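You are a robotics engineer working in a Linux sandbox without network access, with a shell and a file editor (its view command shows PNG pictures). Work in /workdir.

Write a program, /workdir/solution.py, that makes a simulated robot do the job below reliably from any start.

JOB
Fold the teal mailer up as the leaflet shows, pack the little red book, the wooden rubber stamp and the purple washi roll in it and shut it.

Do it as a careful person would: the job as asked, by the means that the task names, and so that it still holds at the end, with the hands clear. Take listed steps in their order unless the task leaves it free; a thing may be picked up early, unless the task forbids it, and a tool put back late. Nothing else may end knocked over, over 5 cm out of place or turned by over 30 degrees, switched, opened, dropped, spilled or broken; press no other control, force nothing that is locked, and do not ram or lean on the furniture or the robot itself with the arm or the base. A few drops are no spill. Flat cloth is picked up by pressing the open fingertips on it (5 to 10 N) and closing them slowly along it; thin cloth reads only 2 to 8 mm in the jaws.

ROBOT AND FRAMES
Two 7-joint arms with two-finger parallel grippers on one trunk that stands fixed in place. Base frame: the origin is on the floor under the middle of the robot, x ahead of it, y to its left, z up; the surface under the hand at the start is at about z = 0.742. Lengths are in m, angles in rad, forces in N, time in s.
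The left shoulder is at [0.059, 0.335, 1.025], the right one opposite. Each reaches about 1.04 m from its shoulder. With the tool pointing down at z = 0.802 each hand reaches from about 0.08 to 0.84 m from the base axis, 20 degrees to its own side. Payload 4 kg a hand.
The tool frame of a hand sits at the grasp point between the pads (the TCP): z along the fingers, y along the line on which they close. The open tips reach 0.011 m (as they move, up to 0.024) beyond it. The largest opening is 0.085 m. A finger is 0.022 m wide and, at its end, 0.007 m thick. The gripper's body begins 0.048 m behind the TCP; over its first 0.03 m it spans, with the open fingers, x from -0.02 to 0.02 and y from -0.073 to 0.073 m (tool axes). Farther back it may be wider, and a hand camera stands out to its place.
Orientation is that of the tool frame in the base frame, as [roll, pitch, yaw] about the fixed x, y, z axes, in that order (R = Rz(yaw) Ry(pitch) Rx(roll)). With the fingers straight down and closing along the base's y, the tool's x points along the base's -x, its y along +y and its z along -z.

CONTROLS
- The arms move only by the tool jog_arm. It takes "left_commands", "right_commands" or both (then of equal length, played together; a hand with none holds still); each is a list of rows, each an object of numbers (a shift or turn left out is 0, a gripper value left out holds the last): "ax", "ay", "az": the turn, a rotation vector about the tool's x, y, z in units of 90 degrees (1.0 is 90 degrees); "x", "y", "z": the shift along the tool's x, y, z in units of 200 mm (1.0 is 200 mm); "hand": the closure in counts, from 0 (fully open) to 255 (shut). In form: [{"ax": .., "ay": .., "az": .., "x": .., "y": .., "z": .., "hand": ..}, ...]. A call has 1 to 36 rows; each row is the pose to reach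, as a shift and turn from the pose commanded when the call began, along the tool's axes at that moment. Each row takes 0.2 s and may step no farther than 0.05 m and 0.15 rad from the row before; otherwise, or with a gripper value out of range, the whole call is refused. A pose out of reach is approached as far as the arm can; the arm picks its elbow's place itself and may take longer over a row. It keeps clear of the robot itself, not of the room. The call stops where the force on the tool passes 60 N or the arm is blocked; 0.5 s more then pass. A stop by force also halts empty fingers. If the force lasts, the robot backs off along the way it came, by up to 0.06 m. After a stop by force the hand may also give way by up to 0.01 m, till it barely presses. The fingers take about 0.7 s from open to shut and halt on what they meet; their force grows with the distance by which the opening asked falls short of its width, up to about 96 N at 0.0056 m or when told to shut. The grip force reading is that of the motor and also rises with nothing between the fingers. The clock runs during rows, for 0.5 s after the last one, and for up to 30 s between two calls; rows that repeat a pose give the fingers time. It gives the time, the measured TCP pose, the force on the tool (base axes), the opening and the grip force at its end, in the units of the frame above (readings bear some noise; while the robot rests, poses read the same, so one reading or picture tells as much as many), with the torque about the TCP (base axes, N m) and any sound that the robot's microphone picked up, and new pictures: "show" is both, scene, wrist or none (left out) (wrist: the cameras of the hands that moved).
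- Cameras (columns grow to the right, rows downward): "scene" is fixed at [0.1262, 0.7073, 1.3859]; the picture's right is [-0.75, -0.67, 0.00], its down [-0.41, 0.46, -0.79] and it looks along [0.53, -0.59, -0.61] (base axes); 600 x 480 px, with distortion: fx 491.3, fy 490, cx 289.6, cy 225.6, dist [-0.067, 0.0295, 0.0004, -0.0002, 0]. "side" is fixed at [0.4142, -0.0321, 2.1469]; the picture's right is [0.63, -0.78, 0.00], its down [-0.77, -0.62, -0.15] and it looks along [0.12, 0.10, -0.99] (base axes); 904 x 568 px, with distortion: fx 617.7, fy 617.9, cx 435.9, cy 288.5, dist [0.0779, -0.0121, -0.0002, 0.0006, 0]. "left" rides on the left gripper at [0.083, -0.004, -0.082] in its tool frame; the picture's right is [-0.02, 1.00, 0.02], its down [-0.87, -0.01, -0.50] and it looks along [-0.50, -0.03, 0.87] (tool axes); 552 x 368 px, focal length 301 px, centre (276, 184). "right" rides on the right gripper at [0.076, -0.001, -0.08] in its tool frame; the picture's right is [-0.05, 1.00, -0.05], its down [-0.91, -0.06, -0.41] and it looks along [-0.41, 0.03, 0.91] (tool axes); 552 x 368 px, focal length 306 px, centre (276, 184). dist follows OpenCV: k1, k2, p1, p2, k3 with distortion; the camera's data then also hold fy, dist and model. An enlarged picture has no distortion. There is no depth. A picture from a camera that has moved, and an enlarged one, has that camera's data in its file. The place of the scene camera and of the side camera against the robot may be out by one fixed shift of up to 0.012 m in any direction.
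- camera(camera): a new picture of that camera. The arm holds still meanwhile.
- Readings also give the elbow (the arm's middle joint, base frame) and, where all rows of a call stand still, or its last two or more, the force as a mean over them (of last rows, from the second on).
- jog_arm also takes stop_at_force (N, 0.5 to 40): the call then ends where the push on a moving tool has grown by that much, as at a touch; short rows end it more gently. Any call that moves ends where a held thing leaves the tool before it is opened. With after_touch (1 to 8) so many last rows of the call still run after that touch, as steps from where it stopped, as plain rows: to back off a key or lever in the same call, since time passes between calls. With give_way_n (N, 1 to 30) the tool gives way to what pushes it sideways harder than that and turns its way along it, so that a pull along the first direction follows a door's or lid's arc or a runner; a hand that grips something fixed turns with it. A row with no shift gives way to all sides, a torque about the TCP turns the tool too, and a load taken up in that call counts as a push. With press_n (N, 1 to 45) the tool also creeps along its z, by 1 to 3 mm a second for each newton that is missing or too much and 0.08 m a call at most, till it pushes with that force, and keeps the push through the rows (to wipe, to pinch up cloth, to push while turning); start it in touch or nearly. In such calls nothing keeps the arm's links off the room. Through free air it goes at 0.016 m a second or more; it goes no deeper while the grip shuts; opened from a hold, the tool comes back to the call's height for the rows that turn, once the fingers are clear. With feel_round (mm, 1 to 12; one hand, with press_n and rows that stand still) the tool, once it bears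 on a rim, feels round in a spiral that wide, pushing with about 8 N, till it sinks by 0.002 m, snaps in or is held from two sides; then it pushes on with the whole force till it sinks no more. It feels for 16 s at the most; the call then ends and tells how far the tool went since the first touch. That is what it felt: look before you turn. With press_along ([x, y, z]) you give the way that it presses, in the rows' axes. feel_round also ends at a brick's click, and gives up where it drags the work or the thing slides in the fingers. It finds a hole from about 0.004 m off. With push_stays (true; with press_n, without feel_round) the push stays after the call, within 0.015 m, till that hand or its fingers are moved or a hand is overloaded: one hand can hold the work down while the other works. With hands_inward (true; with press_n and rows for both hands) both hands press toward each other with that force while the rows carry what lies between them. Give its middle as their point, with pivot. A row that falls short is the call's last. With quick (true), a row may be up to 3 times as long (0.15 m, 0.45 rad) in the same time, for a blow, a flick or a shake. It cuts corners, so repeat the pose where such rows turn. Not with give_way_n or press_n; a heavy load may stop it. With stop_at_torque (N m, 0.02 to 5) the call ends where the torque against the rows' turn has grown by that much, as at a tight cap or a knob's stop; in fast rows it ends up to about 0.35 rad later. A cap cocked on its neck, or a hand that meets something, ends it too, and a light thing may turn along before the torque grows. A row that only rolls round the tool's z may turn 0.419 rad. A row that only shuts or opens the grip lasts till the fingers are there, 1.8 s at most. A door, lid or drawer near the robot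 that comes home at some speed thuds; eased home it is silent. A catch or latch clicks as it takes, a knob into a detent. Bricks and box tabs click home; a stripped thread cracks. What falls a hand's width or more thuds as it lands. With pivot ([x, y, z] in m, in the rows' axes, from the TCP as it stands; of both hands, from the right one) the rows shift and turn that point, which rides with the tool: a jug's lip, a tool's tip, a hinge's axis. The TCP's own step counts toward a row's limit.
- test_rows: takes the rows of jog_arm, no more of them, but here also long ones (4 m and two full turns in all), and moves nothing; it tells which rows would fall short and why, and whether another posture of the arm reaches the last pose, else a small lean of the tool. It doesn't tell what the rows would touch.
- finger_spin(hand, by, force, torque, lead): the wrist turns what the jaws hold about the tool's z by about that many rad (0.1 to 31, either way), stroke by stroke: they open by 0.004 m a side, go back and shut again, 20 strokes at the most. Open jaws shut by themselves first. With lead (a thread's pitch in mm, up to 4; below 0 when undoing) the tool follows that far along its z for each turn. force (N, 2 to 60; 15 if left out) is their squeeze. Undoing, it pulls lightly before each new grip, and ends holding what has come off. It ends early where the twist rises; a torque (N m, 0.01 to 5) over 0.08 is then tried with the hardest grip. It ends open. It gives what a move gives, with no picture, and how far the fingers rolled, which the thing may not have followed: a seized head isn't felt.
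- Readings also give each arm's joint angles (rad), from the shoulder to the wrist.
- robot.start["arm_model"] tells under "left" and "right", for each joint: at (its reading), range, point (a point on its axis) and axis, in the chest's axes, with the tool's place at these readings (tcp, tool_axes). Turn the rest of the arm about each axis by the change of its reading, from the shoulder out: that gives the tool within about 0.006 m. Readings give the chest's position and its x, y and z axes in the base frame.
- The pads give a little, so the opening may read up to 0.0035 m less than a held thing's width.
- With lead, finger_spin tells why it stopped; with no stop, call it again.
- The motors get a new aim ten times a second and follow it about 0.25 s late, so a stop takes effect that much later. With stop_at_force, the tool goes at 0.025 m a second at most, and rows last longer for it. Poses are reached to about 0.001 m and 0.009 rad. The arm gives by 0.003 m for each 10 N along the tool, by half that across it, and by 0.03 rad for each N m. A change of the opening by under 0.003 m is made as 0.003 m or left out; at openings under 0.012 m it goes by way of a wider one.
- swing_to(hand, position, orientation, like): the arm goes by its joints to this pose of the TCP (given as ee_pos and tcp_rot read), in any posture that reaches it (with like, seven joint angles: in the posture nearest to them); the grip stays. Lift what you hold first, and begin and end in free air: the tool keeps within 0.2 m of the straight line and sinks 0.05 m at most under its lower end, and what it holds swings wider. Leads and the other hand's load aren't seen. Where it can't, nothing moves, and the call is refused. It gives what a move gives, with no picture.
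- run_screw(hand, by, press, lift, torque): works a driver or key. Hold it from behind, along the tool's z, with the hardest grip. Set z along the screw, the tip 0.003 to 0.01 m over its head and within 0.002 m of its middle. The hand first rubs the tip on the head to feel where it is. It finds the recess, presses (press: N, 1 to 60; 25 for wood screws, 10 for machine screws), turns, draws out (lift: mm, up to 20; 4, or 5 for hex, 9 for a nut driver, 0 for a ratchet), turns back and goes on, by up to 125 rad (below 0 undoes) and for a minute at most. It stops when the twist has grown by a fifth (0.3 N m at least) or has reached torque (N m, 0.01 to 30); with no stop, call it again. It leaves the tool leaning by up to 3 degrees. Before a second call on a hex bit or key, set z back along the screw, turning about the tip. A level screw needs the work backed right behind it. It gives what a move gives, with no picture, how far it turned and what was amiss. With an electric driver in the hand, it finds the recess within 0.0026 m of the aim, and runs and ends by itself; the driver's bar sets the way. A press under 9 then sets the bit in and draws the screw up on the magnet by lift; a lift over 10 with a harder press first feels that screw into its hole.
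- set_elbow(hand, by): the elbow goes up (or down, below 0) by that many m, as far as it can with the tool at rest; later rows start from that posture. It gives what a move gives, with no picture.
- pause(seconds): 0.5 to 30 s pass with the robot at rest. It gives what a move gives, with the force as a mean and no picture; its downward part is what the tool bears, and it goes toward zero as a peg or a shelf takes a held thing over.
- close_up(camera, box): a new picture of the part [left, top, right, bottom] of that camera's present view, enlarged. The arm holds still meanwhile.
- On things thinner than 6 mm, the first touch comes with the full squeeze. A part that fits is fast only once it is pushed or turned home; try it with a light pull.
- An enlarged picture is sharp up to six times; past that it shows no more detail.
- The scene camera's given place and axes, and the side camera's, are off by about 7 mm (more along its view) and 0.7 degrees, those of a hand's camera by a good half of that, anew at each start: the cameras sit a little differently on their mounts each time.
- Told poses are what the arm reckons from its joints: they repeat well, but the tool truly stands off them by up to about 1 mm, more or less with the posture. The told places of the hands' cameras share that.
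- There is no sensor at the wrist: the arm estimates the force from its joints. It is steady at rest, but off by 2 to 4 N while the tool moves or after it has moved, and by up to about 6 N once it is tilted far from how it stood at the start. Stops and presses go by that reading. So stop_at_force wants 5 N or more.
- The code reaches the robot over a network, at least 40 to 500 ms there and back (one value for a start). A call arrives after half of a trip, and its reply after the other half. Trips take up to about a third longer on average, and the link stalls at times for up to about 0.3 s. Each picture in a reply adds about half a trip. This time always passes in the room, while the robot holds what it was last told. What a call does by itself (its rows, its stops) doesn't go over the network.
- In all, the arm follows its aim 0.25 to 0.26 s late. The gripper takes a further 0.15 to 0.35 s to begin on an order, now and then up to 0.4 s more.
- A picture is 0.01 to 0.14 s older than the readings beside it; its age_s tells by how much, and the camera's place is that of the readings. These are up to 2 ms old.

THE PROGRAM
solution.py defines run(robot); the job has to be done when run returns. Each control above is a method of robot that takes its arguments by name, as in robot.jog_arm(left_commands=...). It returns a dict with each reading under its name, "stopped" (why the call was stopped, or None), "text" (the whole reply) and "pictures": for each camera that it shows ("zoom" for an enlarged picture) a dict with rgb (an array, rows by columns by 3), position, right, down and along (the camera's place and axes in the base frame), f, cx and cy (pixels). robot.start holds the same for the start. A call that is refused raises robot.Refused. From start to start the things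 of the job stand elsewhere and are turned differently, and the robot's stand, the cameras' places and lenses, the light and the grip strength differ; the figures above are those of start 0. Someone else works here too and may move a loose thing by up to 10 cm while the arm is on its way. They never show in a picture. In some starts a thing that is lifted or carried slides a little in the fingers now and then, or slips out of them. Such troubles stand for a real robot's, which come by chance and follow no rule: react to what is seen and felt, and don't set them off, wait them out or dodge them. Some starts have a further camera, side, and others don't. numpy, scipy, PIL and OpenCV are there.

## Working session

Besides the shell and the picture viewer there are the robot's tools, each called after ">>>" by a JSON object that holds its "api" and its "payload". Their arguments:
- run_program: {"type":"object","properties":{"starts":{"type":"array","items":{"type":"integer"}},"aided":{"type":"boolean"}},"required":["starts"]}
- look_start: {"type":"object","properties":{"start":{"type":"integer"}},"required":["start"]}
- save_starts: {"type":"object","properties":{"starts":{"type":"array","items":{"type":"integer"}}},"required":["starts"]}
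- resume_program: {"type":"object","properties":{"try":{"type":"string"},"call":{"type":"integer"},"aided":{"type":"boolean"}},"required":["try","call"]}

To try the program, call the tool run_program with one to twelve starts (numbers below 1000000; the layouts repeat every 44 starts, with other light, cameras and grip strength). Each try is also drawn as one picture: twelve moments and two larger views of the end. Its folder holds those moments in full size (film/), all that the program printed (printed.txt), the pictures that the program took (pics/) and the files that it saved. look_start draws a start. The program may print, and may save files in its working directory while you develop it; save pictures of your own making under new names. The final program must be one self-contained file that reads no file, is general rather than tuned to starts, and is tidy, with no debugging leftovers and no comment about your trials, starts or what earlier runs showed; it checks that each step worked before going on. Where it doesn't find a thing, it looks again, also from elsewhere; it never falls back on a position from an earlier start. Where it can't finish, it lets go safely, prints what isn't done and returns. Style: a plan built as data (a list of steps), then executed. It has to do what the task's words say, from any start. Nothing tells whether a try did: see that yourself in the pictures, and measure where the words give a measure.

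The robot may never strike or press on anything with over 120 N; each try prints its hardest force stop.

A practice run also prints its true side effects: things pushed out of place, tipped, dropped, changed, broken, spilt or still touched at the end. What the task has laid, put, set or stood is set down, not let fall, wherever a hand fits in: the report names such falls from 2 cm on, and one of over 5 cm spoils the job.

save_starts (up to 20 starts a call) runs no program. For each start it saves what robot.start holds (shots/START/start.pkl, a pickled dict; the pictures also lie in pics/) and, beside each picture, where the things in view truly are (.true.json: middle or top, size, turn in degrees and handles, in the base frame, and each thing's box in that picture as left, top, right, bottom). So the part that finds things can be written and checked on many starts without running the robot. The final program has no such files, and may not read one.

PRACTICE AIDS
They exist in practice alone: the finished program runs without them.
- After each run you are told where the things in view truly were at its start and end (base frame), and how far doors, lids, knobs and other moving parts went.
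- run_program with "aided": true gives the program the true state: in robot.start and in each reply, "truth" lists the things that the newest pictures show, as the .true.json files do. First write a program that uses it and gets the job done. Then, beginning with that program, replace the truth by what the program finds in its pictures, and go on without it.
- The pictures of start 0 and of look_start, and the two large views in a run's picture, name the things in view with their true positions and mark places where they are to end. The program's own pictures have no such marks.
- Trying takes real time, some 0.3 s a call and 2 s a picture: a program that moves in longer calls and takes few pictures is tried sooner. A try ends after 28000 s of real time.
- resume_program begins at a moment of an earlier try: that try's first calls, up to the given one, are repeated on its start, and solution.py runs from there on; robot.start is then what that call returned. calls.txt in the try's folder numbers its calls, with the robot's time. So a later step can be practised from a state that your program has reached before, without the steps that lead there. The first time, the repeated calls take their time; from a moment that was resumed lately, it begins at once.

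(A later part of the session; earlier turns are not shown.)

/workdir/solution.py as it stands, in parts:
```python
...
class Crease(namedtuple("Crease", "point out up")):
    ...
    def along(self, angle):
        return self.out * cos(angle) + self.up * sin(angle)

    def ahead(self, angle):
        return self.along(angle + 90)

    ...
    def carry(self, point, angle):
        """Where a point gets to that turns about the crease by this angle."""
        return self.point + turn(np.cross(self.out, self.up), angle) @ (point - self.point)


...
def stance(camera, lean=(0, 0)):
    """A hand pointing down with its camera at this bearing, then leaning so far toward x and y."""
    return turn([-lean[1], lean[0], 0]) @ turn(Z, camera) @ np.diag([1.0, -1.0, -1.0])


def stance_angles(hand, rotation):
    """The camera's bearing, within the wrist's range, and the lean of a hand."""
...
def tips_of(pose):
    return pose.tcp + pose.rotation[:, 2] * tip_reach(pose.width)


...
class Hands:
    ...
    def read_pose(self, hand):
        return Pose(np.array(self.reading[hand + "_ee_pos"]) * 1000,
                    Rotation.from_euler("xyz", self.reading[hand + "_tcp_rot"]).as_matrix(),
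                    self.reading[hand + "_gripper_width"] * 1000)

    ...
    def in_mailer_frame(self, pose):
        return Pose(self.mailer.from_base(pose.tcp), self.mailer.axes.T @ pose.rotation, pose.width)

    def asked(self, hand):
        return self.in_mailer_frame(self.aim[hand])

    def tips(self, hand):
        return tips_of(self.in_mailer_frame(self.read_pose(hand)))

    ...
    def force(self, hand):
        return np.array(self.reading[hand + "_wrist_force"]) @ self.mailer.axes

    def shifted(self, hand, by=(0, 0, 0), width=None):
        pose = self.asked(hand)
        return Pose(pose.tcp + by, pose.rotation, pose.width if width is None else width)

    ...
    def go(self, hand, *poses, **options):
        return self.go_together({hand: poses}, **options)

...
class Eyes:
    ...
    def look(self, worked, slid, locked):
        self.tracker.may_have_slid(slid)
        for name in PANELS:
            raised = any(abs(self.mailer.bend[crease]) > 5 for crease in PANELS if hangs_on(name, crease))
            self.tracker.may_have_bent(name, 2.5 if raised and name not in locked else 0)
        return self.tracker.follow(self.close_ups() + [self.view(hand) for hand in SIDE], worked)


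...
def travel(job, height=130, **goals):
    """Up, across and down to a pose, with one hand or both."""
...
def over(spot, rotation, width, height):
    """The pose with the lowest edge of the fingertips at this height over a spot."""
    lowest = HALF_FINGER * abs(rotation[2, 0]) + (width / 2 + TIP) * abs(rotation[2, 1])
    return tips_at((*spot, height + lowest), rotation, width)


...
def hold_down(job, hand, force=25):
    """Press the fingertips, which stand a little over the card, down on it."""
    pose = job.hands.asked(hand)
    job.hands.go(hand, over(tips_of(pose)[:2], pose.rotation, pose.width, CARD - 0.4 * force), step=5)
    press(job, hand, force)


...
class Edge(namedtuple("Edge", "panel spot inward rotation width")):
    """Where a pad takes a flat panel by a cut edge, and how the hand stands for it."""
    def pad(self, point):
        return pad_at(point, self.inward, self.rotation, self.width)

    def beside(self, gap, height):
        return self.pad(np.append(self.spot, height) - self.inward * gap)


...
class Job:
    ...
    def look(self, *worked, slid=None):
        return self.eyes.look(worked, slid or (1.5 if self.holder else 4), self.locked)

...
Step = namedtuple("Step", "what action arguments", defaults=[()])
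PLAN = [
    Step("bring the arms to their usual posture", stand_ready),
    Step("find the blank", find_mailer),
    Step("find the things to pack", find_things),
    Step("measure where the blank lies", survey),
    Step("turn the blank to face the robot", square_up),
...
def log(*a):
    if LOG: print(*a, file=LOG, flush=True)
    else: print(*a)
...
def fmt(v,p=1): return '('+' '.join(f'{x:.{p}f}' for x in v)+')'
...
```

```bash
cd /workdir && dev/s 33 12 3 5 | head -60; dev/s 32 12 5 5 | head -14
```

```text
# 033_start12
== 3 measure where the blank lies
1 8s go_freely L(-30.0 105.3 190.2) e(0.0 0.3 0.1) F(1 -1 -3) w85.3 R(-44.7 -185.7 189.7) e(-0.6 0.2 -0.4) F(-1 -1 0) w85.3
4 LOOK(6 -3 0) 1.00 ERR(-0.0 -2.2 0.0) zerr-1.3
5 13s go_freely L(60.5 105.2 90.0) e(0.5 0.2 -0.1) F(1 -3 0) w85.3 R(-22.7 -189.6 89.3) e(-0.0 0.1 -0.8) F(-1 0 -1) w85.3
8 LOOK(1 1 0) 0.98 ERR(0.5 -1.3 -0.1)
9 16s survey L(35.1 69.8 16.0) e(0.1 -0.2 0.0) F(0 -1 -1) w0.0 R(-35.9 -169.7 15.4) e(-0.9 0.2 -0.6) F(-2 -1 -1) w0.0
10 18s survey L(35.6 69.6 4.3) e(0.5 -0.3 5.3) F(1 2 9) w0.0 R(-34.5 -169.5 3.7) e(0.4 0.5 4.7) F(-3 -1 6) w0.0
11 18s press lF(1 2 9) R(-34.4 -169.4 3.7) e(0.5 0.6 8.0) F(-5 -1 10) w0.0
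12 20s survey L(35.0 70.1 59.8) e(0.0 0.1 0.8) F(0 0 -1) w0.0 R(-35.6 -170.0 54.5) e(-0.6 -0.0 -1.2) F(-1 -1 0) w0.0
== 4 turn the blank to face the robot
13 23s go_freely L(78.2 164.1 18.6) e(0.1 0.1 -0.2) F(0 1 -1) w0.0 R(78.0 -164.0 18.7) e(-0.0 0.0 -0.1) F(-2 0 2) w0.0
14 27s square_up L(55.3 178.6 54.7) e(-0.4 0.1 0.6) F(0 -1 -2) w0.0 R(-33.9 -136.3 54.1) e(-0.7 0.5 0.0) F(0 0 0) w0.0
17 LOOK(1 -5 0) 1.00 zerr-0.6
== 5 raise the front wall
18 32s go_freely L(38.1 11.9 15.3) e(0.2 -0.1 -0.6) F(0 0 0) w0.0 R(-117.8 -29.9 17.8) e(-0.1 0.0 0.1) F(-2 -2 1) w45.1
19 33s hold_down L(38.2 12.1 8.8) e(0.1 0.2 11.9) F(-1 1 29) w0.0
22 LOOK(0 0 0) 0.99
23 36s lift_by_edge lF(-1 2 29) R(-111.9 -29.7 3.0) e(0.8 0.3 1.0) F(0 -3 1) w45.1
24 37s lift_by_edge lF(-1 1 28) R(-108.9 -28.9 3.0) e(-3.0 1.0 1.0) F(-6 -3 3) w45.6 g3
25 38s lift_by_edge lF(-1 1 28) R(-108.8 -28.9 3.0) e(-5.0 1.0 0.9) F(-8 -4 4) w46.0 g4
26 39s lift_by_edge lF(-1 1 28) R(-108.6 -29.0 2.8) e(-6.7 1.0 0.7) F(-11 -4 5) w46.4 g6
27 45s lift_by_edge lF(-2 2 28) R(-112.4 -30.1 61.9) e(-0.1 -0.2 0.1) F(-1 -2 0) w45.1
30 LOOK(2 0 0) 0.99
31 48s go_freely lF(-2 2 28) R(-117.6 -29.8 17.8) e(0.1 0.2 0.1) F(0 -1 0) w45.1
32 50s lift_by_edge lF(-1 2 27) R(-113.4 -29.4 3.2) e(-0.7 0.5 1.3) F(-2 1 1) w45.1
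33 51s lift_by_edge lF(-1 2 28) R(-109.0 -29.9 3.2) e(-3.1 0.0 1.1) F(-8 -2 3) w46.0 g3
34 52s lift_by_edge lF(-1 2 27) R(-108.6 -29.9 2.8) e(-7.2 0.2 0.7) F(-14 -3 6) w46.4 g7
35 58s lift_by_edge lF(-1 2 28) R(-108.2 -30.0 67.0) e(-0.4 -0.2 0.5) F(-2 -2 2) w45.1
38 LOOK(2 0 1) 1.00 ERR(1.2 -1.3 -0.0)
39 60s go_freely lF(-1 2 28) R(-117.2 -29.8 18.5) e(0.5 0.3 0.8) F(-3 -1 0) w45.1
40 62s lift_by_edge lF(-1 3 28) R(-113.0 -29.5 3.1) e(-0.3 0.4 1.2) F(-2 -1 2) w45.1
41 63s lift_by_edge lF(-1 2 28) R(-108.9 -29.6 3.1) e(-3.0 0.5 1.1) F(-7 -2 3) w45.6 g3
42 65s lift_by_edge lF(-1 2 27) R(-108.4 -29.6 2.6) e(-9.1 0.6 0.5) F(-16 -5 6) w46.8 g8
43 71s lift_by_edge lF(2 2 28) R(-101.4 -30.2 70.4) e(0.2 -0.2 0.5) F(1 -2 0) w45.1
46 LOOK(3 0 1) 0.99
47 74s go_freely lF(2 2 28) R(-116.9 -30.2 18.0) e(0.7 -0.2 0.3) F(-1 -2 -1) w45.1
 ~~~~~~~~~~~~^^^^^^^^^^^^^^^^^^^^^^^^^^^^^^^
  File "solution.py", line 858, in start_crease
    raise Failed(f"the {edge.panel} wall would not lift")
<run_path>.Failed: the front wall would not lift

# 032_start12
== 5 raise the front wall
18 32s go_freely L(38.2 11.6 15.1) e(0.2 -0.4 -0.7) F(1 0 -3) w0.0 R(-117.5 -29.9 18.4) e(0.2 -0.0 0.6) F(-3 -2 0) w45.1
19 34s hold_down L(38.1 11.3 9.0) e(-0.0 -0.6 12.1) F(-3 1 28) w0.0
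22 LOOK(0 0 -0) 0.98
23 36s lift_by_edge lF(-2 1 28) R(-113.2 -29.9 2.2) e(-0.5 0.0 0.2) F(-2 -2 0) w45.1
24 37s lift_by_edge lF(-2 1 28) R(-108.8 -29.1 3.2) e(-3.0 0.9 1.1) F(-7 -3 2) w45.6 g3
25 38s lift_by_edge lF(-2 1 28) R(-108.4 -29.0 2.9) e(-6.2 0.9 0.8) F(-11 -3 4) w46.0 g4
26 45s lift_by_edge lF(-2 1 28) R(-113.2 -29.9 62.1) e(-0.5 0.0 -0.0) F(-2 -1 1) w45.1
29 LOOK(1 0 0) 0.97
30 48s go_freely lF(-2 1 28) R(-117.7 -29.7 17.2) e(-0.0 0.4 -0.6) F(-1 -1 1) w45.1
31 49s lift_by_edge lF(-2 1 28) R(-114.4 -29.4 2.3) e(-1.6 0.7 0.3) F(-5 0 3) w45.6
32 50s lift_by_edge lF(-2 1 28) R(-108.8 -29.0 3.1) e(-2.9 1.0 1.1) F(-7 -1 4) w45.6 g3
33 52s lift_by_edge lF(1 1 27) R(-106.4 -28.9 2.9) e(-7.2 1.2 0.8) F(-14 -2 5) w46.4 g7
```

```bash
cd /workdir && dev/s 33 2 26 30; dev/s 33 6 22 30 | grep -E "LOOK|SEAT|==|set_down|press_lid"
```

```text
# 033_start2
== 26 change hands
312 626s go_freely lF(-3 -7 2) R(90.6 -108.2 247.6) e(0.2 -0.4 -0.7) F(-1 1 0) w60.9
315 LOOK(0 0 0) 0.96
316 632s hold_flap lF(-4 -7 1) R(87.8 -60.1 232.5) e(0.5 -0.1 -0.5) F(1 1 2) w2.7 g26
317 635s leave_flap L(87.7 60.4 234.2) e(-0.1 0.1 1.4) F(-4 -7 0) w29.9
318 637s leave_flap L(96.2 156.0 283.1) e(-0.0 0.6 0.0) F(-3 -7 -1) w29.9
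321 LOOK(2 0 0) 0.92
== 27 fold the left wing in
322 641s go_freely L(131.8 196.4 119.3) e(-0.3 -0.1 0.4) F(-2 -6 0) w64.4
325 LOOK(1 0 0) 0.95
326 651s fold_wing L(61.7 58.4 132.4) e(-0.7 0.2 1.5) F(-4 -4 0) w16.3
327 655s fold_wing L(61.7 58.5 132.4) e(-0.7 0.3 1.5) F(-4 -4 0) w16.3
328 660s fold_wing L(39.0 177.3 136.0) e(-0.1 -1.0 1.2) F(-2 -5 -2) w63.9
331 LOOK(-1 0 0) 0.94 lw=93
== 28 fold the tuck flap in
332 666s go_freely L(92.6 79.4 31.3) e(0.6 -0.6 1.3) F(-2 -5 0) w0.0
335 LOOK(1 0 0) 0.97 stamp(-30 -26 11 90)
336 669s back_the_box L(71.8 79.8 31.0) e(-0.2 -0.2 0.9) F(-2 -5 -1) w0.0
337 676s fold_flap R(-18.1 -59.9 173.5) e(-0.9 -0.0 0.7) F(-2 1 6) w3.2 g26
338 679s stop_backing L(91.9 180.5 140.6) e(-0.1 0.1 0.5) F(-1 -5 0) w0.0
341 LOOK(1 0 0) 0.96 lid=15 flap=89
== 29 tuck the flap in
342 686s go_freely L(16.9 -19.8 188.3) e(0.5 0.3 1.3) F(-1 -1 0) w50.8
343 687s tuck_flap_in L(16.7 -19.8 173.0) e(0.4 0.3 1.0) F(0 -1 0) w50.8
344 690s leave_flap R(-18.1 -59.8 172.8) e(-0.4 -0.2 0.0) F(-1 1 2) w10.0
345 692s leave_flap R(-67.4 -154.9 160.2) e(-0.2 -0.3 0.0) F(1 2 1) w10.0
348 LOOK(-6 -7 0) 0.59 ERR(-0.1 12.5 0.3) flap=89[81] book(-2 46 10 -1)
349 698s go_freely R(91.4 -29.1 49.1) e(-0.5 0.9 -0.8) F(1 1 0) w0.0
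352 LOOK(0 -12 0) 0.95 flap=80
353 701s back_the_box R(71.4 -29.3 50.4) e(-0.6 0.8 0.4) F(1 1 1) w0.0
354 707s tuck_flap_in L(-17.5 -21.5 110.8) e(-2.1 -1.5 2.3) F(-5 -1 3) w57.1 g3
357 LOOK(4 -20 -1) 0.77 ERR(0.2 1.8 0.1) lid=50[58] flap=109[100] roll(22 -32 11 -63)
358 711s tuck_flap_in L(-24.0 -20.5 93.6) e(-5.0 -0.5 2.3) F(-10 -1 4) w62.4 g5 rF(9 0 0)
361 LOOK(1 -12 5) 0.85 ERR(-1.9 1.4 -1.1) lid=73[70] flap=108[94] stamp(-31 -30 11 -89)
== 30 press the lid home
362 715s press_lid_home L(-26.0 -20.3 94.2) e(-0.0 -0.3 1.9) F(-2 0 2) w79.2
363 719s press_lid_home L(-30.3 -20.2 81.4) e(1.9 -0.1 3.8) F(-1 -2 4) w79.2
364 722s stop_backing R(86.7 -183.1 158.6) e(-0.5 1.1 -1.4) F(1 2 1) w0.0
367 LOOK(-4 -8 6) 0.65 ERR(-0.1 1.3 -2.1) lid=83 flap=94[58] book(1 50 10 -2)
368 726s press_lid_home L(-39.4 -0.4 101.5) e(0.6 -0.4 1.5) F(-1 0 1) w0.0
369 731s press_lid_home L(-39.4 -0.4 78.0) e(0.5 -0.4 13.0) F(-6 2 25) w0.0
370 735s press_lid_home L(-39.6 99.4 201.1) e(0.3 -0.5 1.1) F(0 -1 0) w0.0
   LOST
373 LOOK(12 2 0) 0.74 lid=93[55] flap=90[44]
376 LOOK(0 0 -0) 0.76 flap=84[44]
== 22 pack the stamp
254 LOOK(-1 -2 0) 0.83 ERR(-1.4 -2.0 0.2) book(3 48 11 -2)
   SEAT 0.74 scale 0.969 2.5 (-1.9 0.8 7.1)
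258 544s set_down R(-28.9 -26.9 7.7) e(-0.4 0.1 0.7) F(-2 -2 1) w47.9 g16
259 547s set_down R(-29.0 -26.7 7.4) e(-0.5 0.2 -0.5) F(-1 -1 -2) w53.2
== 23 pack the washi roll
278 LOOK(0 -0 0) 0.84 ERR(-1.8 -2.1 0.3) stamp(-32 -29 12 -90)
   SEAT 0.82 scale 1.003 -0.6 (-5.1 -0.3 3.7)
282 584s set_down R(26.4 -28.8 10.6) e(-0.1 0.1 0.7) F(-2 -1 2) w50.9 g15
283 587s set_down R(26.2 -28.9 10.3) e(0.0 -0.0 -0.5) F(0 0 -1) w55.9
== 24 take hold of the lid
291 LOOK(1 3 0) 0.86 roll(20 -32 12 28)
295 LOOK(1 -1 0) 0.71
== 25 fold the right wing in
300 LOOK(1 0 0) 0.79
306 LOOK(0 0 0) 0.83 rw=93
== 26 change hands
310 LOOK(0 -0 0) 0.75
316 LOOK(0 2 0) 0.83
== 27 fold the left wing in
320 LOOK(1 -2 0) 0.78 ERR(-1.7 -1.3 0.0)
326 LOOK(1 2 0) 0.86 lw=93
== 28 fold the tuck flap in
330 LOOK(2 -2 0) 0.95
336 LOOK(1 1 0) 0.78 lid=15 flap=89
== 29 tuck the flap in
343 LOOK(1 -1 0) 0.83 flap=83
347 LOOK(0 0 0) 0.86
352 LOOK(1 -1 0) 0.87 lid=50[53] flap=109
356 LOOK(0 0 0) 0.89 lid=65 stamp(-36 -28 12 90)
== 30 press the lid home
357 736s press_lid_home L(-27.4 -20.4 90.7) e(0.8 -0.3 0.0) F(-1 1 -1) w77.9
358 739s press_lid_home L(-31.5 -20.4 79.2) e(2.5 -0.4 3.2) F(0 1 5) w78.3 g2
362 LOOK(-2 0 0) 0.85 lid=82 flap=94
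363 746s press_lid_home L(-40.0 -0.4 100.0) e(-0.0 -0.3 0.0) F(-1 0 1) w0.0
364 751s press_lid_home L(-34.1 -0.3 84.6) e(5.5 -0.2 19.6) F(-2 4 38) w0.0
365 755s press_lid_home L(-40.0 100.1 199.9) e(-0.1 0.2 -0.1) F(-1 0 -1) w0.0
368 LOOK(0 -1 0) 0.80 flap=90[95]
```

```bash
cd /workdir && for r in 32:0 32:2 32:5 32:12 33:1 33:2 33:3 33:4 33:6 33:7 33:9; do echo -n "$r: "; dev/s ${r%:*} ${r#*:} 5 6 | awk '/lift_by_edge/{p2=p; p=$0; l=1; next} /LOOK/{ if(l){ match(p2,/[LR]\([^)]*\) e\([^)]*\) F\([^)]*\) w[0-9.]* ?g?[0-9]*/); s=substr(p2,RSTART,RLENGTH); sub(/.*F\(/,"F(",s); sub(/^[0-9]* /,""); printf "%s %s | ",s,$0}; l=0}'; echo; done
```

```text
32:0: F(-12 -1 2) w45.1 g4 LOOK(5 0 0) 0.99 front=27 | F(9 3 1) w46.5 g5 LOOK(0 1 0) 0.97 back=10 | 
32:2: F(-9 0 5) w46.7 g5 LOOK(2 0 0) 0.99 front=25 | F(5 2 1) w46.7 g4 LOOK(0 0 0) 0.95 ERR(0.2 1.3 -0.1) back=10 | 
32:5: F(-12 -3 5) w46.8 g6 LOOK(0 -0 0) 0.99 front=27 | F(6 3 1) w45.4 g3 LOOK(0 0 -0) 0.95 back=10 | 
32:12: F(-11 -3 4) w46.0 g4 LOOK(1 0 0) 0.97 | F(-16 -2 5) w46.4 g8 LOOK(5 0 1) 0.97 | F(-17 -4 7) w46.8 g9 LOOK(4 0 1) 0.97 front=29 | F(9 2 1) w46.0 g4 LOOK(0 0 -0) 0.98 | F(13 3 0) w46.4 g6 LOOK(0 0 0) 0.97 | F(10 4 1) w45.1 g5 LOOK(-18 -6 0) 0.97 back=13 | 
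33:1: F(-12 -2 8) w45.6 g6 LOOK(2 0 1) 0.99 front=25 | F(9 3 -1) w44.5 g4 LOOK(0 0 0) 0.97 back=10 | 
33:2: F(-10 1 4) w46.7 g5 LOOK(4 1 1) 0.99 front=26 | F(5 2 1) w45.2 g4 LOOK(0 0 0) 0.94 back=10 | 
33:3: F(-10 -3 5) w46.3 g6 LOOK(0 -0 0) 1.00 front=25 | F(7 3 0) w45.6 g4 LOOK(0 0 0) 0.97 back=10 | 
33:4: F(-14 -3 6) w46.8 g6 LOOK(2 0 1) 0.98 front=26 | F(7 0 1) w46.8 g4 LOOK(0 0 0) 0.98 back=10 | 
33:6: F(-10 -2 2) w46.0 g4 LOOK(1 0 0) 1.00 front=27 | F(7 3 0) w46.0 g4 LOOK(0 0 -0) 0.96 back=10 | 
33:7: F(-13 -2 5) w46.4 g5 LOOK(5 0 1) 0.99 | F(-14 -3 5) w46.7 g7 LOOK(2 0 1) 0.98 front=27 | F(7 1 0) w44.8 g4 LOOK(0 0 0) 0.95 back=10 | 
33:9: F(-13 -2 6) w47.1 g6 LOOK(0 0 0) 0.98 front=26 | F(10 3 1) w44.9 g4 LOOK(0 -0 0) 0.96 back=10 | 
```

```bash
cd /workdir && dev/at 33:12:22 33:12:46 3 520
```

```text
025_zoom.png 026_left.png 027_right.png 055_zoom.png 056_left.png 057_right.png
```

View /tmp/a.png

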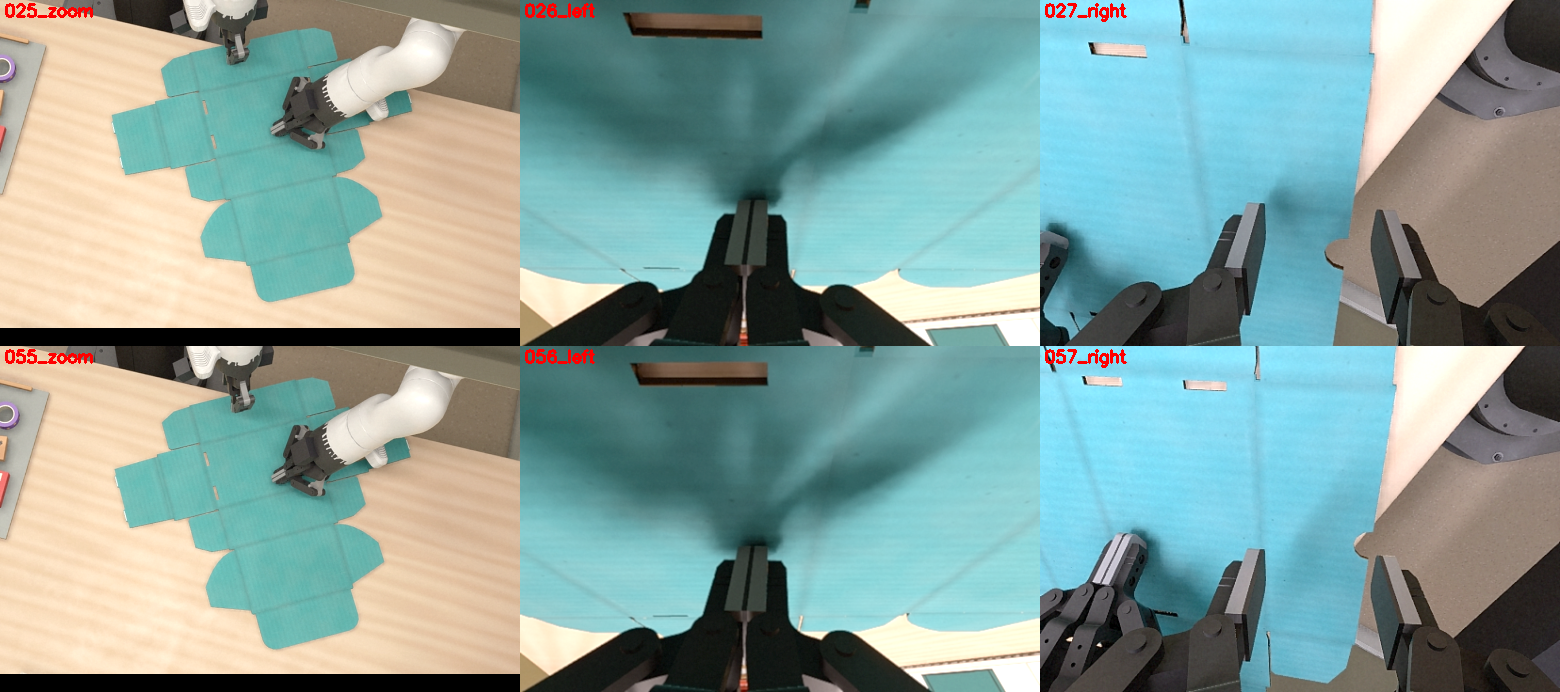

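```bash
cd /workdir && cat > dev/x1.py <<'E'

def xlift(job,lean,sink,push,spot=-50,width=45,steps=(0.7,)*8):
    hands=job.hands; hand='right'; edge=Edge("front",(-132,spot),X,stance(-90,(-lean,0)),width); inward=X
    log('--- lean',lean,'sink',sink,'push',push)
    travel(job,20,right=edge.beside(8,15))
    hands.go(hand, edge.beside(6,-sink), edge.beside(3,-sink), step=5)
    free,depth=hands.force(hand),-3.0
    for _ in range(8):
        missing=push-(free-hands.force(hand))@inward
        if missing<1: break
        depth+=np.clip(0.9*missing,2,7); hands.go(hand,edge.beside(-depth,-sink),step=3)
    z=-sink
    for d in steps:
        z+=d; hands.go(hand,edge.beside(-depth,z)); job.robot.camera(camera='right'); p=hands.in_mailer_frame(hands.read_pose(hand))
        end=tips_of(p)-p.rotation[:,1]*np.sign(p.rotation[0,1])*p.width/2
        log(f'   Z {z:.1f} pad end',fmt(end),'F',fmt(hands.force(hand)),'lean',fmt(stance_angles(hand,p.rotation)[1:]),'front',job.robot.T.get('front wall',{}).get('now'))
        if end[0]>-129: break
    hands.go(hand,edge.beside(8,z+1),edge.beside(8,15))
def xtest(job):
    edge = Edge("front", (-132, -30), X, stance(-90, (-7, 0)), 45)
    travel(job, 60, left=over((38, 12), stance(90, (0, 32)), 0, 10), right=edge.beside(8, 15))
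    hold_down(job, "left", 30); job.look()
    xlift(job,7,0.8,9,-30,steps=(1,)*7); job.look()
    xlift(job,3,2.5,9,-30,80,steps=(1.7,)+(1,)*7); job.look()
    xlift(job,3,6,9,-30,80,steps=(4,1.2)+(1,)*7); job.look()
PLAN[5]=Step('x',xtest)
E
SIDE=1 dev/b2 33:12 5 5 && cat dev/x1.py >> solution.py
```

```text
resume 033_start12 call 17
```

>>> {"api": "resume_program", "payload": {"try": "033_start12", "call": 17, "aided": true}}

```text
start 12: the program ran to its end; ended at 74 s after 56 calls; force stops 0; side effects: mailer is still touched; picture: runs/034_start12/film.png
truly, at the start (base frame, m): teal mailer middle [0.499, 0.275, 0.742], turned -54.0 degrees; little red book middle [0.536, -0.2, 0.754], turned -96.0 degrees; teal mailer inside top [0.502, 0.277, 0.743], turned -54.0 degrees; wooden rubber stamp middle [0.47, -0.193, 0.755], turned 90.0 degrees; purple washi roll middle [0.409, -0.179, 0.754], turned -54.0 degrees; teal mailer front wall middle [0.422, 0.219, 0.742], turned to 0.0 degrees (shut 90.0, open 0.0); teal mailer right outer wall middle [0.579, 0.166, 0.742], turned to -0.0 degrees (shut 90.0, open 0.0); teal mailer right front ear middle [0.495, 0.121, 0.742], turned to -0.0 degrees (shut 90.0, open 0.0); teal mailer back wall middle [0.576, 0.331, 0.742], turned to -0.0 degrees (shut 90.0, open 0.0); teal mailer right wall top middle [0.602, 0.134, 0.742], turned to 0.0 degrees (shut 90.0, open 0.0); teal mailer right back ear middle [0.647, 0.233, 0.742], turned to 0.0 degrees (shut 90.0, open 0.0); teal mailer left front ear middle [0.351, 0.317, 0.742], turned to -0.0 degrees (shut 90.0, open 0.0); teal mailer left outer wall middle [0.419, 0.384, 0.742], turned to -0.0 degrees (shut 90.0, open 0.0); teal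 mailer right inner wall middle [0.625, 0.102, 0.742], turned to 0.0 degrees (shut 90.0, open 0.0); teal mailer left back ear middle [0.503, 0.428, 0.742], turned to 0.0 degrees (shut 90.0, open 0.0); order board middle [0.48, -0.196, 0.747], turned -97.0 degrees
truly, at the end (base frame, m): teal mailer middle [0.482, 0.289, 0.742], turned -64.0 degrees; little red book middle [0.536, -0.2, 0.754], turned -96.0 degrees; teal mailer inside top [0.485, 0.291, 0.743], turned -64.0 degrees; wooden rubber stamp middle [0.47, -0.193, 0.755], turned 90.0 degrees; purple washi roll middle [0.409, -0.179, 0.754], turned -54.0 degrees; teal mailer front wall middle [0.396, 0.247, 0.742], turned to 0.0 degrees (shut 90.0, open 0.0); teal mailer left outer wall middle [0.422, 0.41, 0.742], turned to 0.0 degrees (shut 90.0, open 0.0); teal mailer back wall middle [0.568, 0.331, 0.742], turned to 0.0 degrees (shut 90.0, open 0.0); teal mailer right front ear middle [0.45, 0.138, 0.742], turned to 0.0 degrees (shut 90.0, open 0.0); teal mailer left front ear middle [0.344, 0.357, 0.742], turned to 0.0 degrees (shut 90.0, open 0.0); teal mailer left back ear middle [0.513, 0.439, 0.742], turned to 0.0 degrees (shut 90.0, open 0.0); teal mailer left wall top middle [0.405, 0.446, 0.742], turned to 0.0 degrees (shut 90.0, open 0.0); teal mailer right outer wall middle [0.541, 0.167, 0.742], turned to 0.0 degrees (shut 90.0, open 0.0); teal mailer right back ear middle [0.619, 0.221, 0.742], turned to 0.0 degrees (shut 90.0, open 0.0); teal mailer left inner wall middle [0.388, 0.481, 0.742], turned to 0.0 degrees (shut 90.0, open 0.0); teal mailer right wall top middle [0.558, 0.132, 0.742], turned to 0.0 degrees (shut 90.0, open 0.0)
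truly, parts that move: teal mailer front wall turns from 90 (shut) to 0 (open) degrees: 0 at the start, 0 to 3.1 on the way, 0 at the end; teal mailer right outer wall turns from 90 (shut) to 0 (open) degrees: -0 at the start, -0 to -0 on the way, 0 at the end; teal mailer right front ear turns from 90 (shut) to 0 (open) degrees: -0 at the start, -0 to -0 on the way, 0 at the end; teal mailer back wall turns from 90 (shut) to 0 (open) degrees: -0 at the start, -0 to -0 on the way, 0 at the end; teal mailer right wall top turns from 90 (shut) to 0 (open) degrees: 0 at the start, 0 to 0 on the way, 0 at the end; teal mailer right back ear turns from 90 (shut) to 0 (open) degrees: 0 at the start, 0 to 0 on the way, 0 at the end; teal mailer left front ear turns from 90 (shut) to 0 (open) degrees: -0 at the start, -0 to -0 on the way, 0 at the end; teal mailer left outer wall turns from 90 (shut) to 0 (open) degrees: -0 at the start, -0 to -0 on the way, 0 at the end
```

```bash
cd /workdir && d=$(ls -d runs/* | tail -1); echo $d; grep -E "^---|   Z|LOOK|Error" $d/log.txt
```

```text
runs/034_start12
22   LOOK moved(0 -0 0) 0.99 zerr-0.6
--- lean 7 sink 0.8 push 9
   Z 0.2 pad end (-130.3 -29.9 0.4) F (-8.9 -3.9 3.2) lean (-6.2 -0.0) front -0.0
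   Z 1.2 pad end (-130.3 -29.8 0.4) F (-8.5 -4.2 1.7) lean (-6.2 -0.0) front -0.0
   Z 2.2 pad end (-130.3 -29.8 0.5) F (-8.2 -3.7 0.1) lean (-6.3 -0.0) front 0.0
   Z 3.2 pad end (-130.3 -29.7 1.3) F (-7.8 -3.9 -0.4) lean (-6.3 -0.0) front 0.5
   Z 4.2 pad end (-130.4 -30.0 1.8) F (-8.1 -3.8 -0.9) lean (-6.3 -0.0) front 1.0
   Z 5.2 pad end (-130.2 -29.8 3.6) F (-8.2 -4.1 -0.9) lean (-6.3 -0.0) front 2.4
   Z 6.2 pad end (-130.1 -29.9 4.5) F (-7.5 -3.5 -1.5) lean (-6.4 -0.0) front 3.1
44   LOOK moved(1 0 0) 0.99
--- lean 3 sink 2.5 push 9
   Z -0.8 pad end (-131.3 -28.1 0.1) F (-14.0 -2.0 3.4) lean (-1.9 -0.0) front 0.8
   Z 0.2 pad end (-121.6 -30.0 0.2) F (-3.1 -0.6 -1.0) lean (-2.7 -0.1) front 0.1
57   LOOK moved(10 -0 1) 1.00
--- lean 3 sink 6 push 9
   Z -2.0 pad end (-81.9 -27.9 0.3) F (-2.5 1.6 4.2) lean (-2.5 0.0) front 0.0
73   LOOK moved(48 1 5) 0.99
```

```bash
cd /workdir && grep -v "   Z" runs/034_start12/log.txt | cut -c1-150
```

```text
== 5 x
18 31s go_freely L(37.8 12.2 16.1) e(-0.1 0.1 0.3) F(0 -3 -2) w0.0 R(-118.1 -29.8 17.6) e(-0.4 0.2 -0.1) F(-1 -2 1) w45.1
19 33s hold_down L(37.4 11.7 8.9) e(-0.5 -0.3 12.1) F(-3 3 28) w0.0
22   LOOK moved(0 -0 0) 0.99 zerr-0.6
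--- lean 7 sink 0.8 push 9
23 35s go_freely lF(-3 3 28) R(-118.3 -29.2 18.2) e(-0.7 0.7 0.4) F(-0 -2 0) w45.1
24 36s xlift lF(-3 2 28) R(-114.0 -29.8 2.4) e(-1.3 0.1 0.4) F(-1 -3 1) w45.1
25 38s xlift lF(-3 3 28) R(-109.0 -29.7 3.5) e(-3.2 0.2 1.4) F(-5 -3 2) w45.6 g3
26 39s xlift lF(-3 2 28) R(-108.3 -29.7 3.0) e(-7.2 0.3 0.8) F(-10 -4 4) w46.4 g6
27 40s xlift lF(-3 2 28) R(-107.4 -29.8 2.9) e(-6.2 0.2 -0.2) F(-9 -4 3) w46.0 g5
29 40s xlift lF(-3 2 28) R(-107.5 -29.8 2.9) e(-6.3 0.2 -1.2) F(-8 -4 2) w46.0 g5
31 41s xlift lF(-3 2 28) R(-107.4 -29.8 3.0) e(-6.3 0.2 -2.1) F(-8 -4 0) w46.0 g4
33 42s xlift lF(-3 2 28) R(-107.4 -29.7 3.8) e(-6.3 0.3 -2.3) F(-8 -4 -0) w46.0 g4
35 43s xlift lF(-3 2 28) R(-107.5 -30.0 4.3) e(-6.4 0.0 -2.8) F(-8 -4 -1) w46.0 g4
37 44s xlift lF(-3 2 28) R(-107.3 -29.7 6.1) e(-6.2 0.3 -2.0) F(-8 -4 -1) w46.0 g4
39 45s xlift lF(-2 2 28) R(-107.2 -29.9 7.1) e(-6.2 0.1 -2.0) F(-7 -4 -1) w46.0 g4
41 46s xlift lF(-3 2 28) R(-118.6 -30.1 18.1) e(-0.9 -0.2 0.3) F(-2 -2 -1) w45.1
44   LOOK moved(1 0 0) 0.99
--- lean 3 sink 2.5 push 9
45 49s go_freely lF(-3 2 28) R(-100.6 -30.1 17.3) e(-0.5 -0.1 0.0) F(-1 0 1) w80.4
46 50s xlift lF(-2 2 28) R(-98.2 -29.2 1.0) e(-3.1 0.8 1.2) F(-6 -1 2) w80.4
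47 52s xlift lF(-3 2 28) R(-91.3 -28.0 2.1) e(-3.1 1.9 2.2) F(-5 1 2) w80.8 g2
48 53s xlift lF(-2 2 28) R(-90.5 -27.9 1.4) e(-9.2 2.1 1.2) F(-14 -2 5) w81.7 g8
49 54s xlift lF(-2 2 28) R(-90.4 -27.9 1.4) e(-9.1 2.1 -0.5) F(-14 -2 3) w81.7 g8
51 55s xlift R(-88.6 -28.6 1.6) e(-7.3 1.4 -0.8) F(-2 -2 0) w80.4 J(1.3 1.0 0.5 1.2 -0.5 1.0 -2.0)
   ! stopped in row 1 (right hand): the held thing left the tool
52 56s xlift R(-81.5 -30.2 2.2) e(-0.4 -0.2 -0.3) F(-3 -1 -1) w80.4
54 57s xlift R(-100.1 -29.8 17.2) e(-0.0 0.1 -0.1) F(-2 -1 0) w80.4
57   LOOK moved(10 -0 1) 1.00
--- lean 3 sink 6 push 9
58 59s go_freely R(-100.7 -29.7 16.8) e(-0.6 0.3 -0.5) F(0 -2 1) w80.4
59 61s xlift R(-98.0 -29.5 1.8) e(-2.7 0.5 5.2) F(-6 -3 11) w81.3 g6
60 62s xlift R(-91.5 -28.1 1.6) e(-3.2 1.9 4.9) F(-7 -3 11) w81.7 g7
61 63s xlift R(-83.7 -27.2 1.9) e(-2.2 2.8 5.3) F(-5 -1 9) w81.3 g5
62 65s xlift R(-76.4 -27.8 1.8) e(-1.8 2.1 5.2) F(-5 -1 9) w81.3 g6
63 66s xlift R(-70.0 -27.5 1.6) e(-2.5 2.4 5.0) F(-5 -1 7) w81.3 g5
64 67s xlift R(-62.3 -27.7 2.0) e(-1.8 2.3 5.4) F(-5 -1 9) w81.3 g5
65 68s xlift R(-55.7 -27.3 1.8) e(-2.2 2.7 5.2) F(-5 -1 10) w81.3 g6
66 70s xlift R(-48.3 -27.3 1.7) e(-1.8 2.7 5.1) F(-3 0 9) w81.3 g6
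67 71s xlift R(-41.9 -27.6 1.9) e(-2.4 2.3 5.3) F(-4 1 9) w81.3 g5
68 72s xlift R(-41.5 -28.0 2.1) e(-2.1 2.0 1.7) F(-2 2 4) w80.8
70 73s xlift R(-100.8 -30.2 16.6) e(-0.8 -0.2 -0.7) F(-2 0 -1) w80.4
   LOST
73   LOOK moved(48 1 5) 0.99
```

```bash
cd /workdir && cat > dev/x1.py <<'E'

def xlift(job,lean,push,groups,spot=-30,width=45,sink=0.8):
    hands=job.hands; hand='right'; edge=Edge("front",(-132,spot),X,stance(-90,(-lean,0)),width); inward=X
    log('--- lean',lean,'push',push)
    travel(job,20,right=edge.beside(8,15))
    hands.go(hand, edge.beside(6,-sink), edge.beside(3,-sink), step=5)
    free,depth=hands.force(hand),-3.0
    for _ in range(8):
        missing=push-(free-hands.force(hand))@inward
        if missing<1: break
        depth+=np.clip(0.9*missing,2,7); hands.go(hand,edge.beside(-depth,-sink),step=3)
    given = depth + (hands.tips(hand) - tips_of(hands.asked(hand))) @ inward
    crease = job.mailer.crease(edge.panel, edge.spot); crease = crease._replace(point=crease.point + inward * given)
    contact = np.append(edge.spot, -0.5) + inward * depth
    log('   Z depth',depth,'given',given)
    for g in groups:
        hands.go(hand,*[edge.pad(crease.carry(contact,a)) for a in g],step=15); job.robot.camera(camera='right'); p=hands.in_mailer_frame(hands.read_pose(hand))
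        end=tips_of(p)-p.rotation[:,1]*np.sign(p.rotation[0,1])*p.width/2; t=job.robot.T.get('front wall',{}).get('now'); F=hands.force(hand)
        log(f'   Z a={g[-1]:.0f} wall {t} pad on face r={(end-crease.point)@crease.along(t):.1f} h={(end-crease.point)@crease.ahead(t):.1f} Fr {F@crease.along(t):.1f} Ft {F@crease.ahead(t):.1f}',fmt(F),fmt(hands.force('left')))
        if t<g[-1]-8: break
    hands.go(hand,hands.shifted(hand,(-25,0,0)),edge.beside(15,20))
def xtest(job):
    edge = Edge("front", (-132, -30), X, stance(-90, (-7, 0)), 45)
    travel(job, 60, left=over((38, 12), stance(90, (0, 32)), 0, 10), right=edge.beside(8, 15))
    hold_down(job, "left", 30); job.look()
    xlift(job,7,9,[[1,4,7],[10,13],[16],[19],[22],[25],[28,31],[34,37],[40,43,46],[49,52,55],[58,61,64]]); job.look('front')
PLAN[5]=Step('x',xtest)
E
SIDE=1 dev/b2 33:12 5 5 && cat dev/x1.py >> solution.py
```

```text
resume 033_start12 call 17
```

>>> {"api": "resume_program", "payload": {"try": "033_start12", "call": 17, "aided": true}}

```text
start 12: the program ran to its end; ended at 43 s after 17 calls; force stops 0; side effects: mailer is still touched; picture: runs/035_start12/film.png
truly, at the start (base frame, m): teal mailer middle [0.499, 0.275, 0.742], turned -54.0 degrees; little red book middle [0.536, -0.2, 0.754], turned -96.0 degrees; teal mailer inside top [0.502, 0.277, 0.743], turned -54.0 degrees; wooden rubber stamp middle [0.47, -0.193, 0.755], turned 90.0 degrees; purple washi roll middle [0.409, -0.179, 0.754], turned -54.0 degrees; teal mailer front wall middle [0.422, 0.219, 0.742], turned to 0.0 degrees (shut 90.0, open 0.0); teal mailer right outer wall middle [0.579, 0.166, 0.742], turned to -0.0 degrees (shut 90.0, open 0.0); teal mailer right front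 ear middle [0.495, 0.121, 0.742], turned to -0.0 degrees (shut 90.0, open 0.0); teal mailer back wall middle [0.576, 0.331, 0.742], turned to -0.0 degrees (shut 90.0, open 0.0); teal mailer right wall top middle [0.602, 0.134, 0.742], turned to 0.0 degrees (shut 90.0, open 0.0); teal mailer right back ear middle [0.647, 0.233, 0.742], turned to 0.0 degrees (shut 90.0, open 0.0); teal mailer left front ear middle [0.351, 0.317, 0.742], turned to -0.0 degrees (shut 90.0, open 0.0); teal mailer left outer wall middle [0.419, 0.384, 0.742], turned to -0.0 degrees (shut 90.0, open 0.0); teal mailer right inner wall middle [0.625, 0.102, 0.742], turned to 0.0 degrees (shut 90.0, open 0.0); teal mailer left back ear middle [0.503, 0.428, 0.742], turned to 0.0 degrees (shut 90.0, open 0.0); order board middle [0.48, -0.196, 0.747], turned -97.0 degrees
truly, at the end (base frame, m): teal mailer middle [0.428, 0.267, 0.742], turned -69.0 degrees; little red book middle [0.536, -0.2, 0.754], turned -96.0 degrees; teal mailer inside top [0.432, 0.268, 0.743], turned -69.0 degrees; wooden rubber stamp middle [0.47, -0.193, 0.755], turned 90.0 degrees; purple washi roll middle [0.409, -0.179, 0.754], turned -54.0 degrees; teal mailer front wall middle [0.339, 0.233, 0.742], turned to 0.0 degrees (shut 90.0, open 0.0); teal mailer back wall middle [0.518, 0.3, 0.742], turned to 0.0 degrees (shut 90.0, open 0.0); teal mailer right front ear middle [0.383, 0.12, 0.742], turned to 0.0 degrees (shut 90.0, open 0.0); teal mailer left back ear middle [0.474, 0.413, 0.742], turned to 0.0 degrees (shut 90.0, open 0.0); teal mailer left outer wall middle [0.381, 0.393, 0.742], turned to 0.0 degrees (shut 90.0, open 0.0); teal mailer lid middle [0.606, 0.333, 0.742], turned to -0.0 degrees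 (shut 90.0, open 0.0); teal mailer left wall top middle [0.367, 0.43, 0.742], turned to 0.0 degrees (shut 90.0, open 0.0); teal mailer right back ear middle [0.559, 0.186, 0.742], turned to 0.0 degrees (shut 90.0, open 0.0); teal mailer left front ear middle [0.297, 0.347, 0.742], turned to 0.0 degrees (shut 90.0, open 0.0); teal mailer right outer wall middle [0.476, 0.14, 0.742], turned to 0.0 degrees (shut 90.0, open 0.0); teal mailer left lid wing middle [0.565, 0.44, 0.742], turned to 0.0 degrees (shut 90.0, open 0.0)
truly, parts that move: teal mailer front wall turns from 90 (shut) to 0 (open) degrees: 0 at the start, 0 to 3.9 on the way, 0 at the end; teal mailer right outer wall turns from 90 (shut) to 0 (open) degrees: -0 at the start, -0 to -0 on the way, 0 at the end; teal mailer right front ear turns from 90 (shut) to 0 (open) degrees: -0 at the start, -0 to -0 on the way, 0 at the end; teal mailer back wall turns from 90 (shut) to 0 (open) degrees: -0 at the start, -0 to -0 on the way, 0 at the end; teal mailer right wall top turns from 90 (shut) to 0 (open) degrees: 0 at the start, 0 to 0 on the way, 0 at the end; teal mailer right back ear turns from 90 (shut) to 0 (open) degrees: 0 at the start, 0 to 0 on the way, 0 at the end; teal mailer left front ear turns from 90 (shut) to 0 (open) degrees: -0 at the start, -0 to -0 on the way, 0 at the end; teal mailer left outer wall turns from 90 (shut) to 0 (open) degrees: -0 at the start, -0 to -0 on the way, 0 at the end
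```

```bash
cd /workdir && d=$(ls -d runs/* | tail -1); echo $d; grep -E "^---|   Z|LOOK|Error|!" $d/log.txt
```

```text
runs/035_start12
22   LOOK moved(0 -0 0) 0.99 zerr-0.5
--- lean 7 push 9
   Z depth 7.695145350332119 given 1.1175706950679611
   Z a=7 wall 3.9 pad on face r=71.9 h=-0.8 Fr 6.9 Ft -1.3 (-7.0 -1.9 -0.8) (-3.3 2.2 28.1)
   Z a=13 wall 0.0 pad on face r=65.9 h=13.0 Fr 0.5 Ft 0.6 (-0.5 0.2 0.6) (-3.1 2.1 28.2)
34   LOOK moved(1 -0 0) 0.99
```

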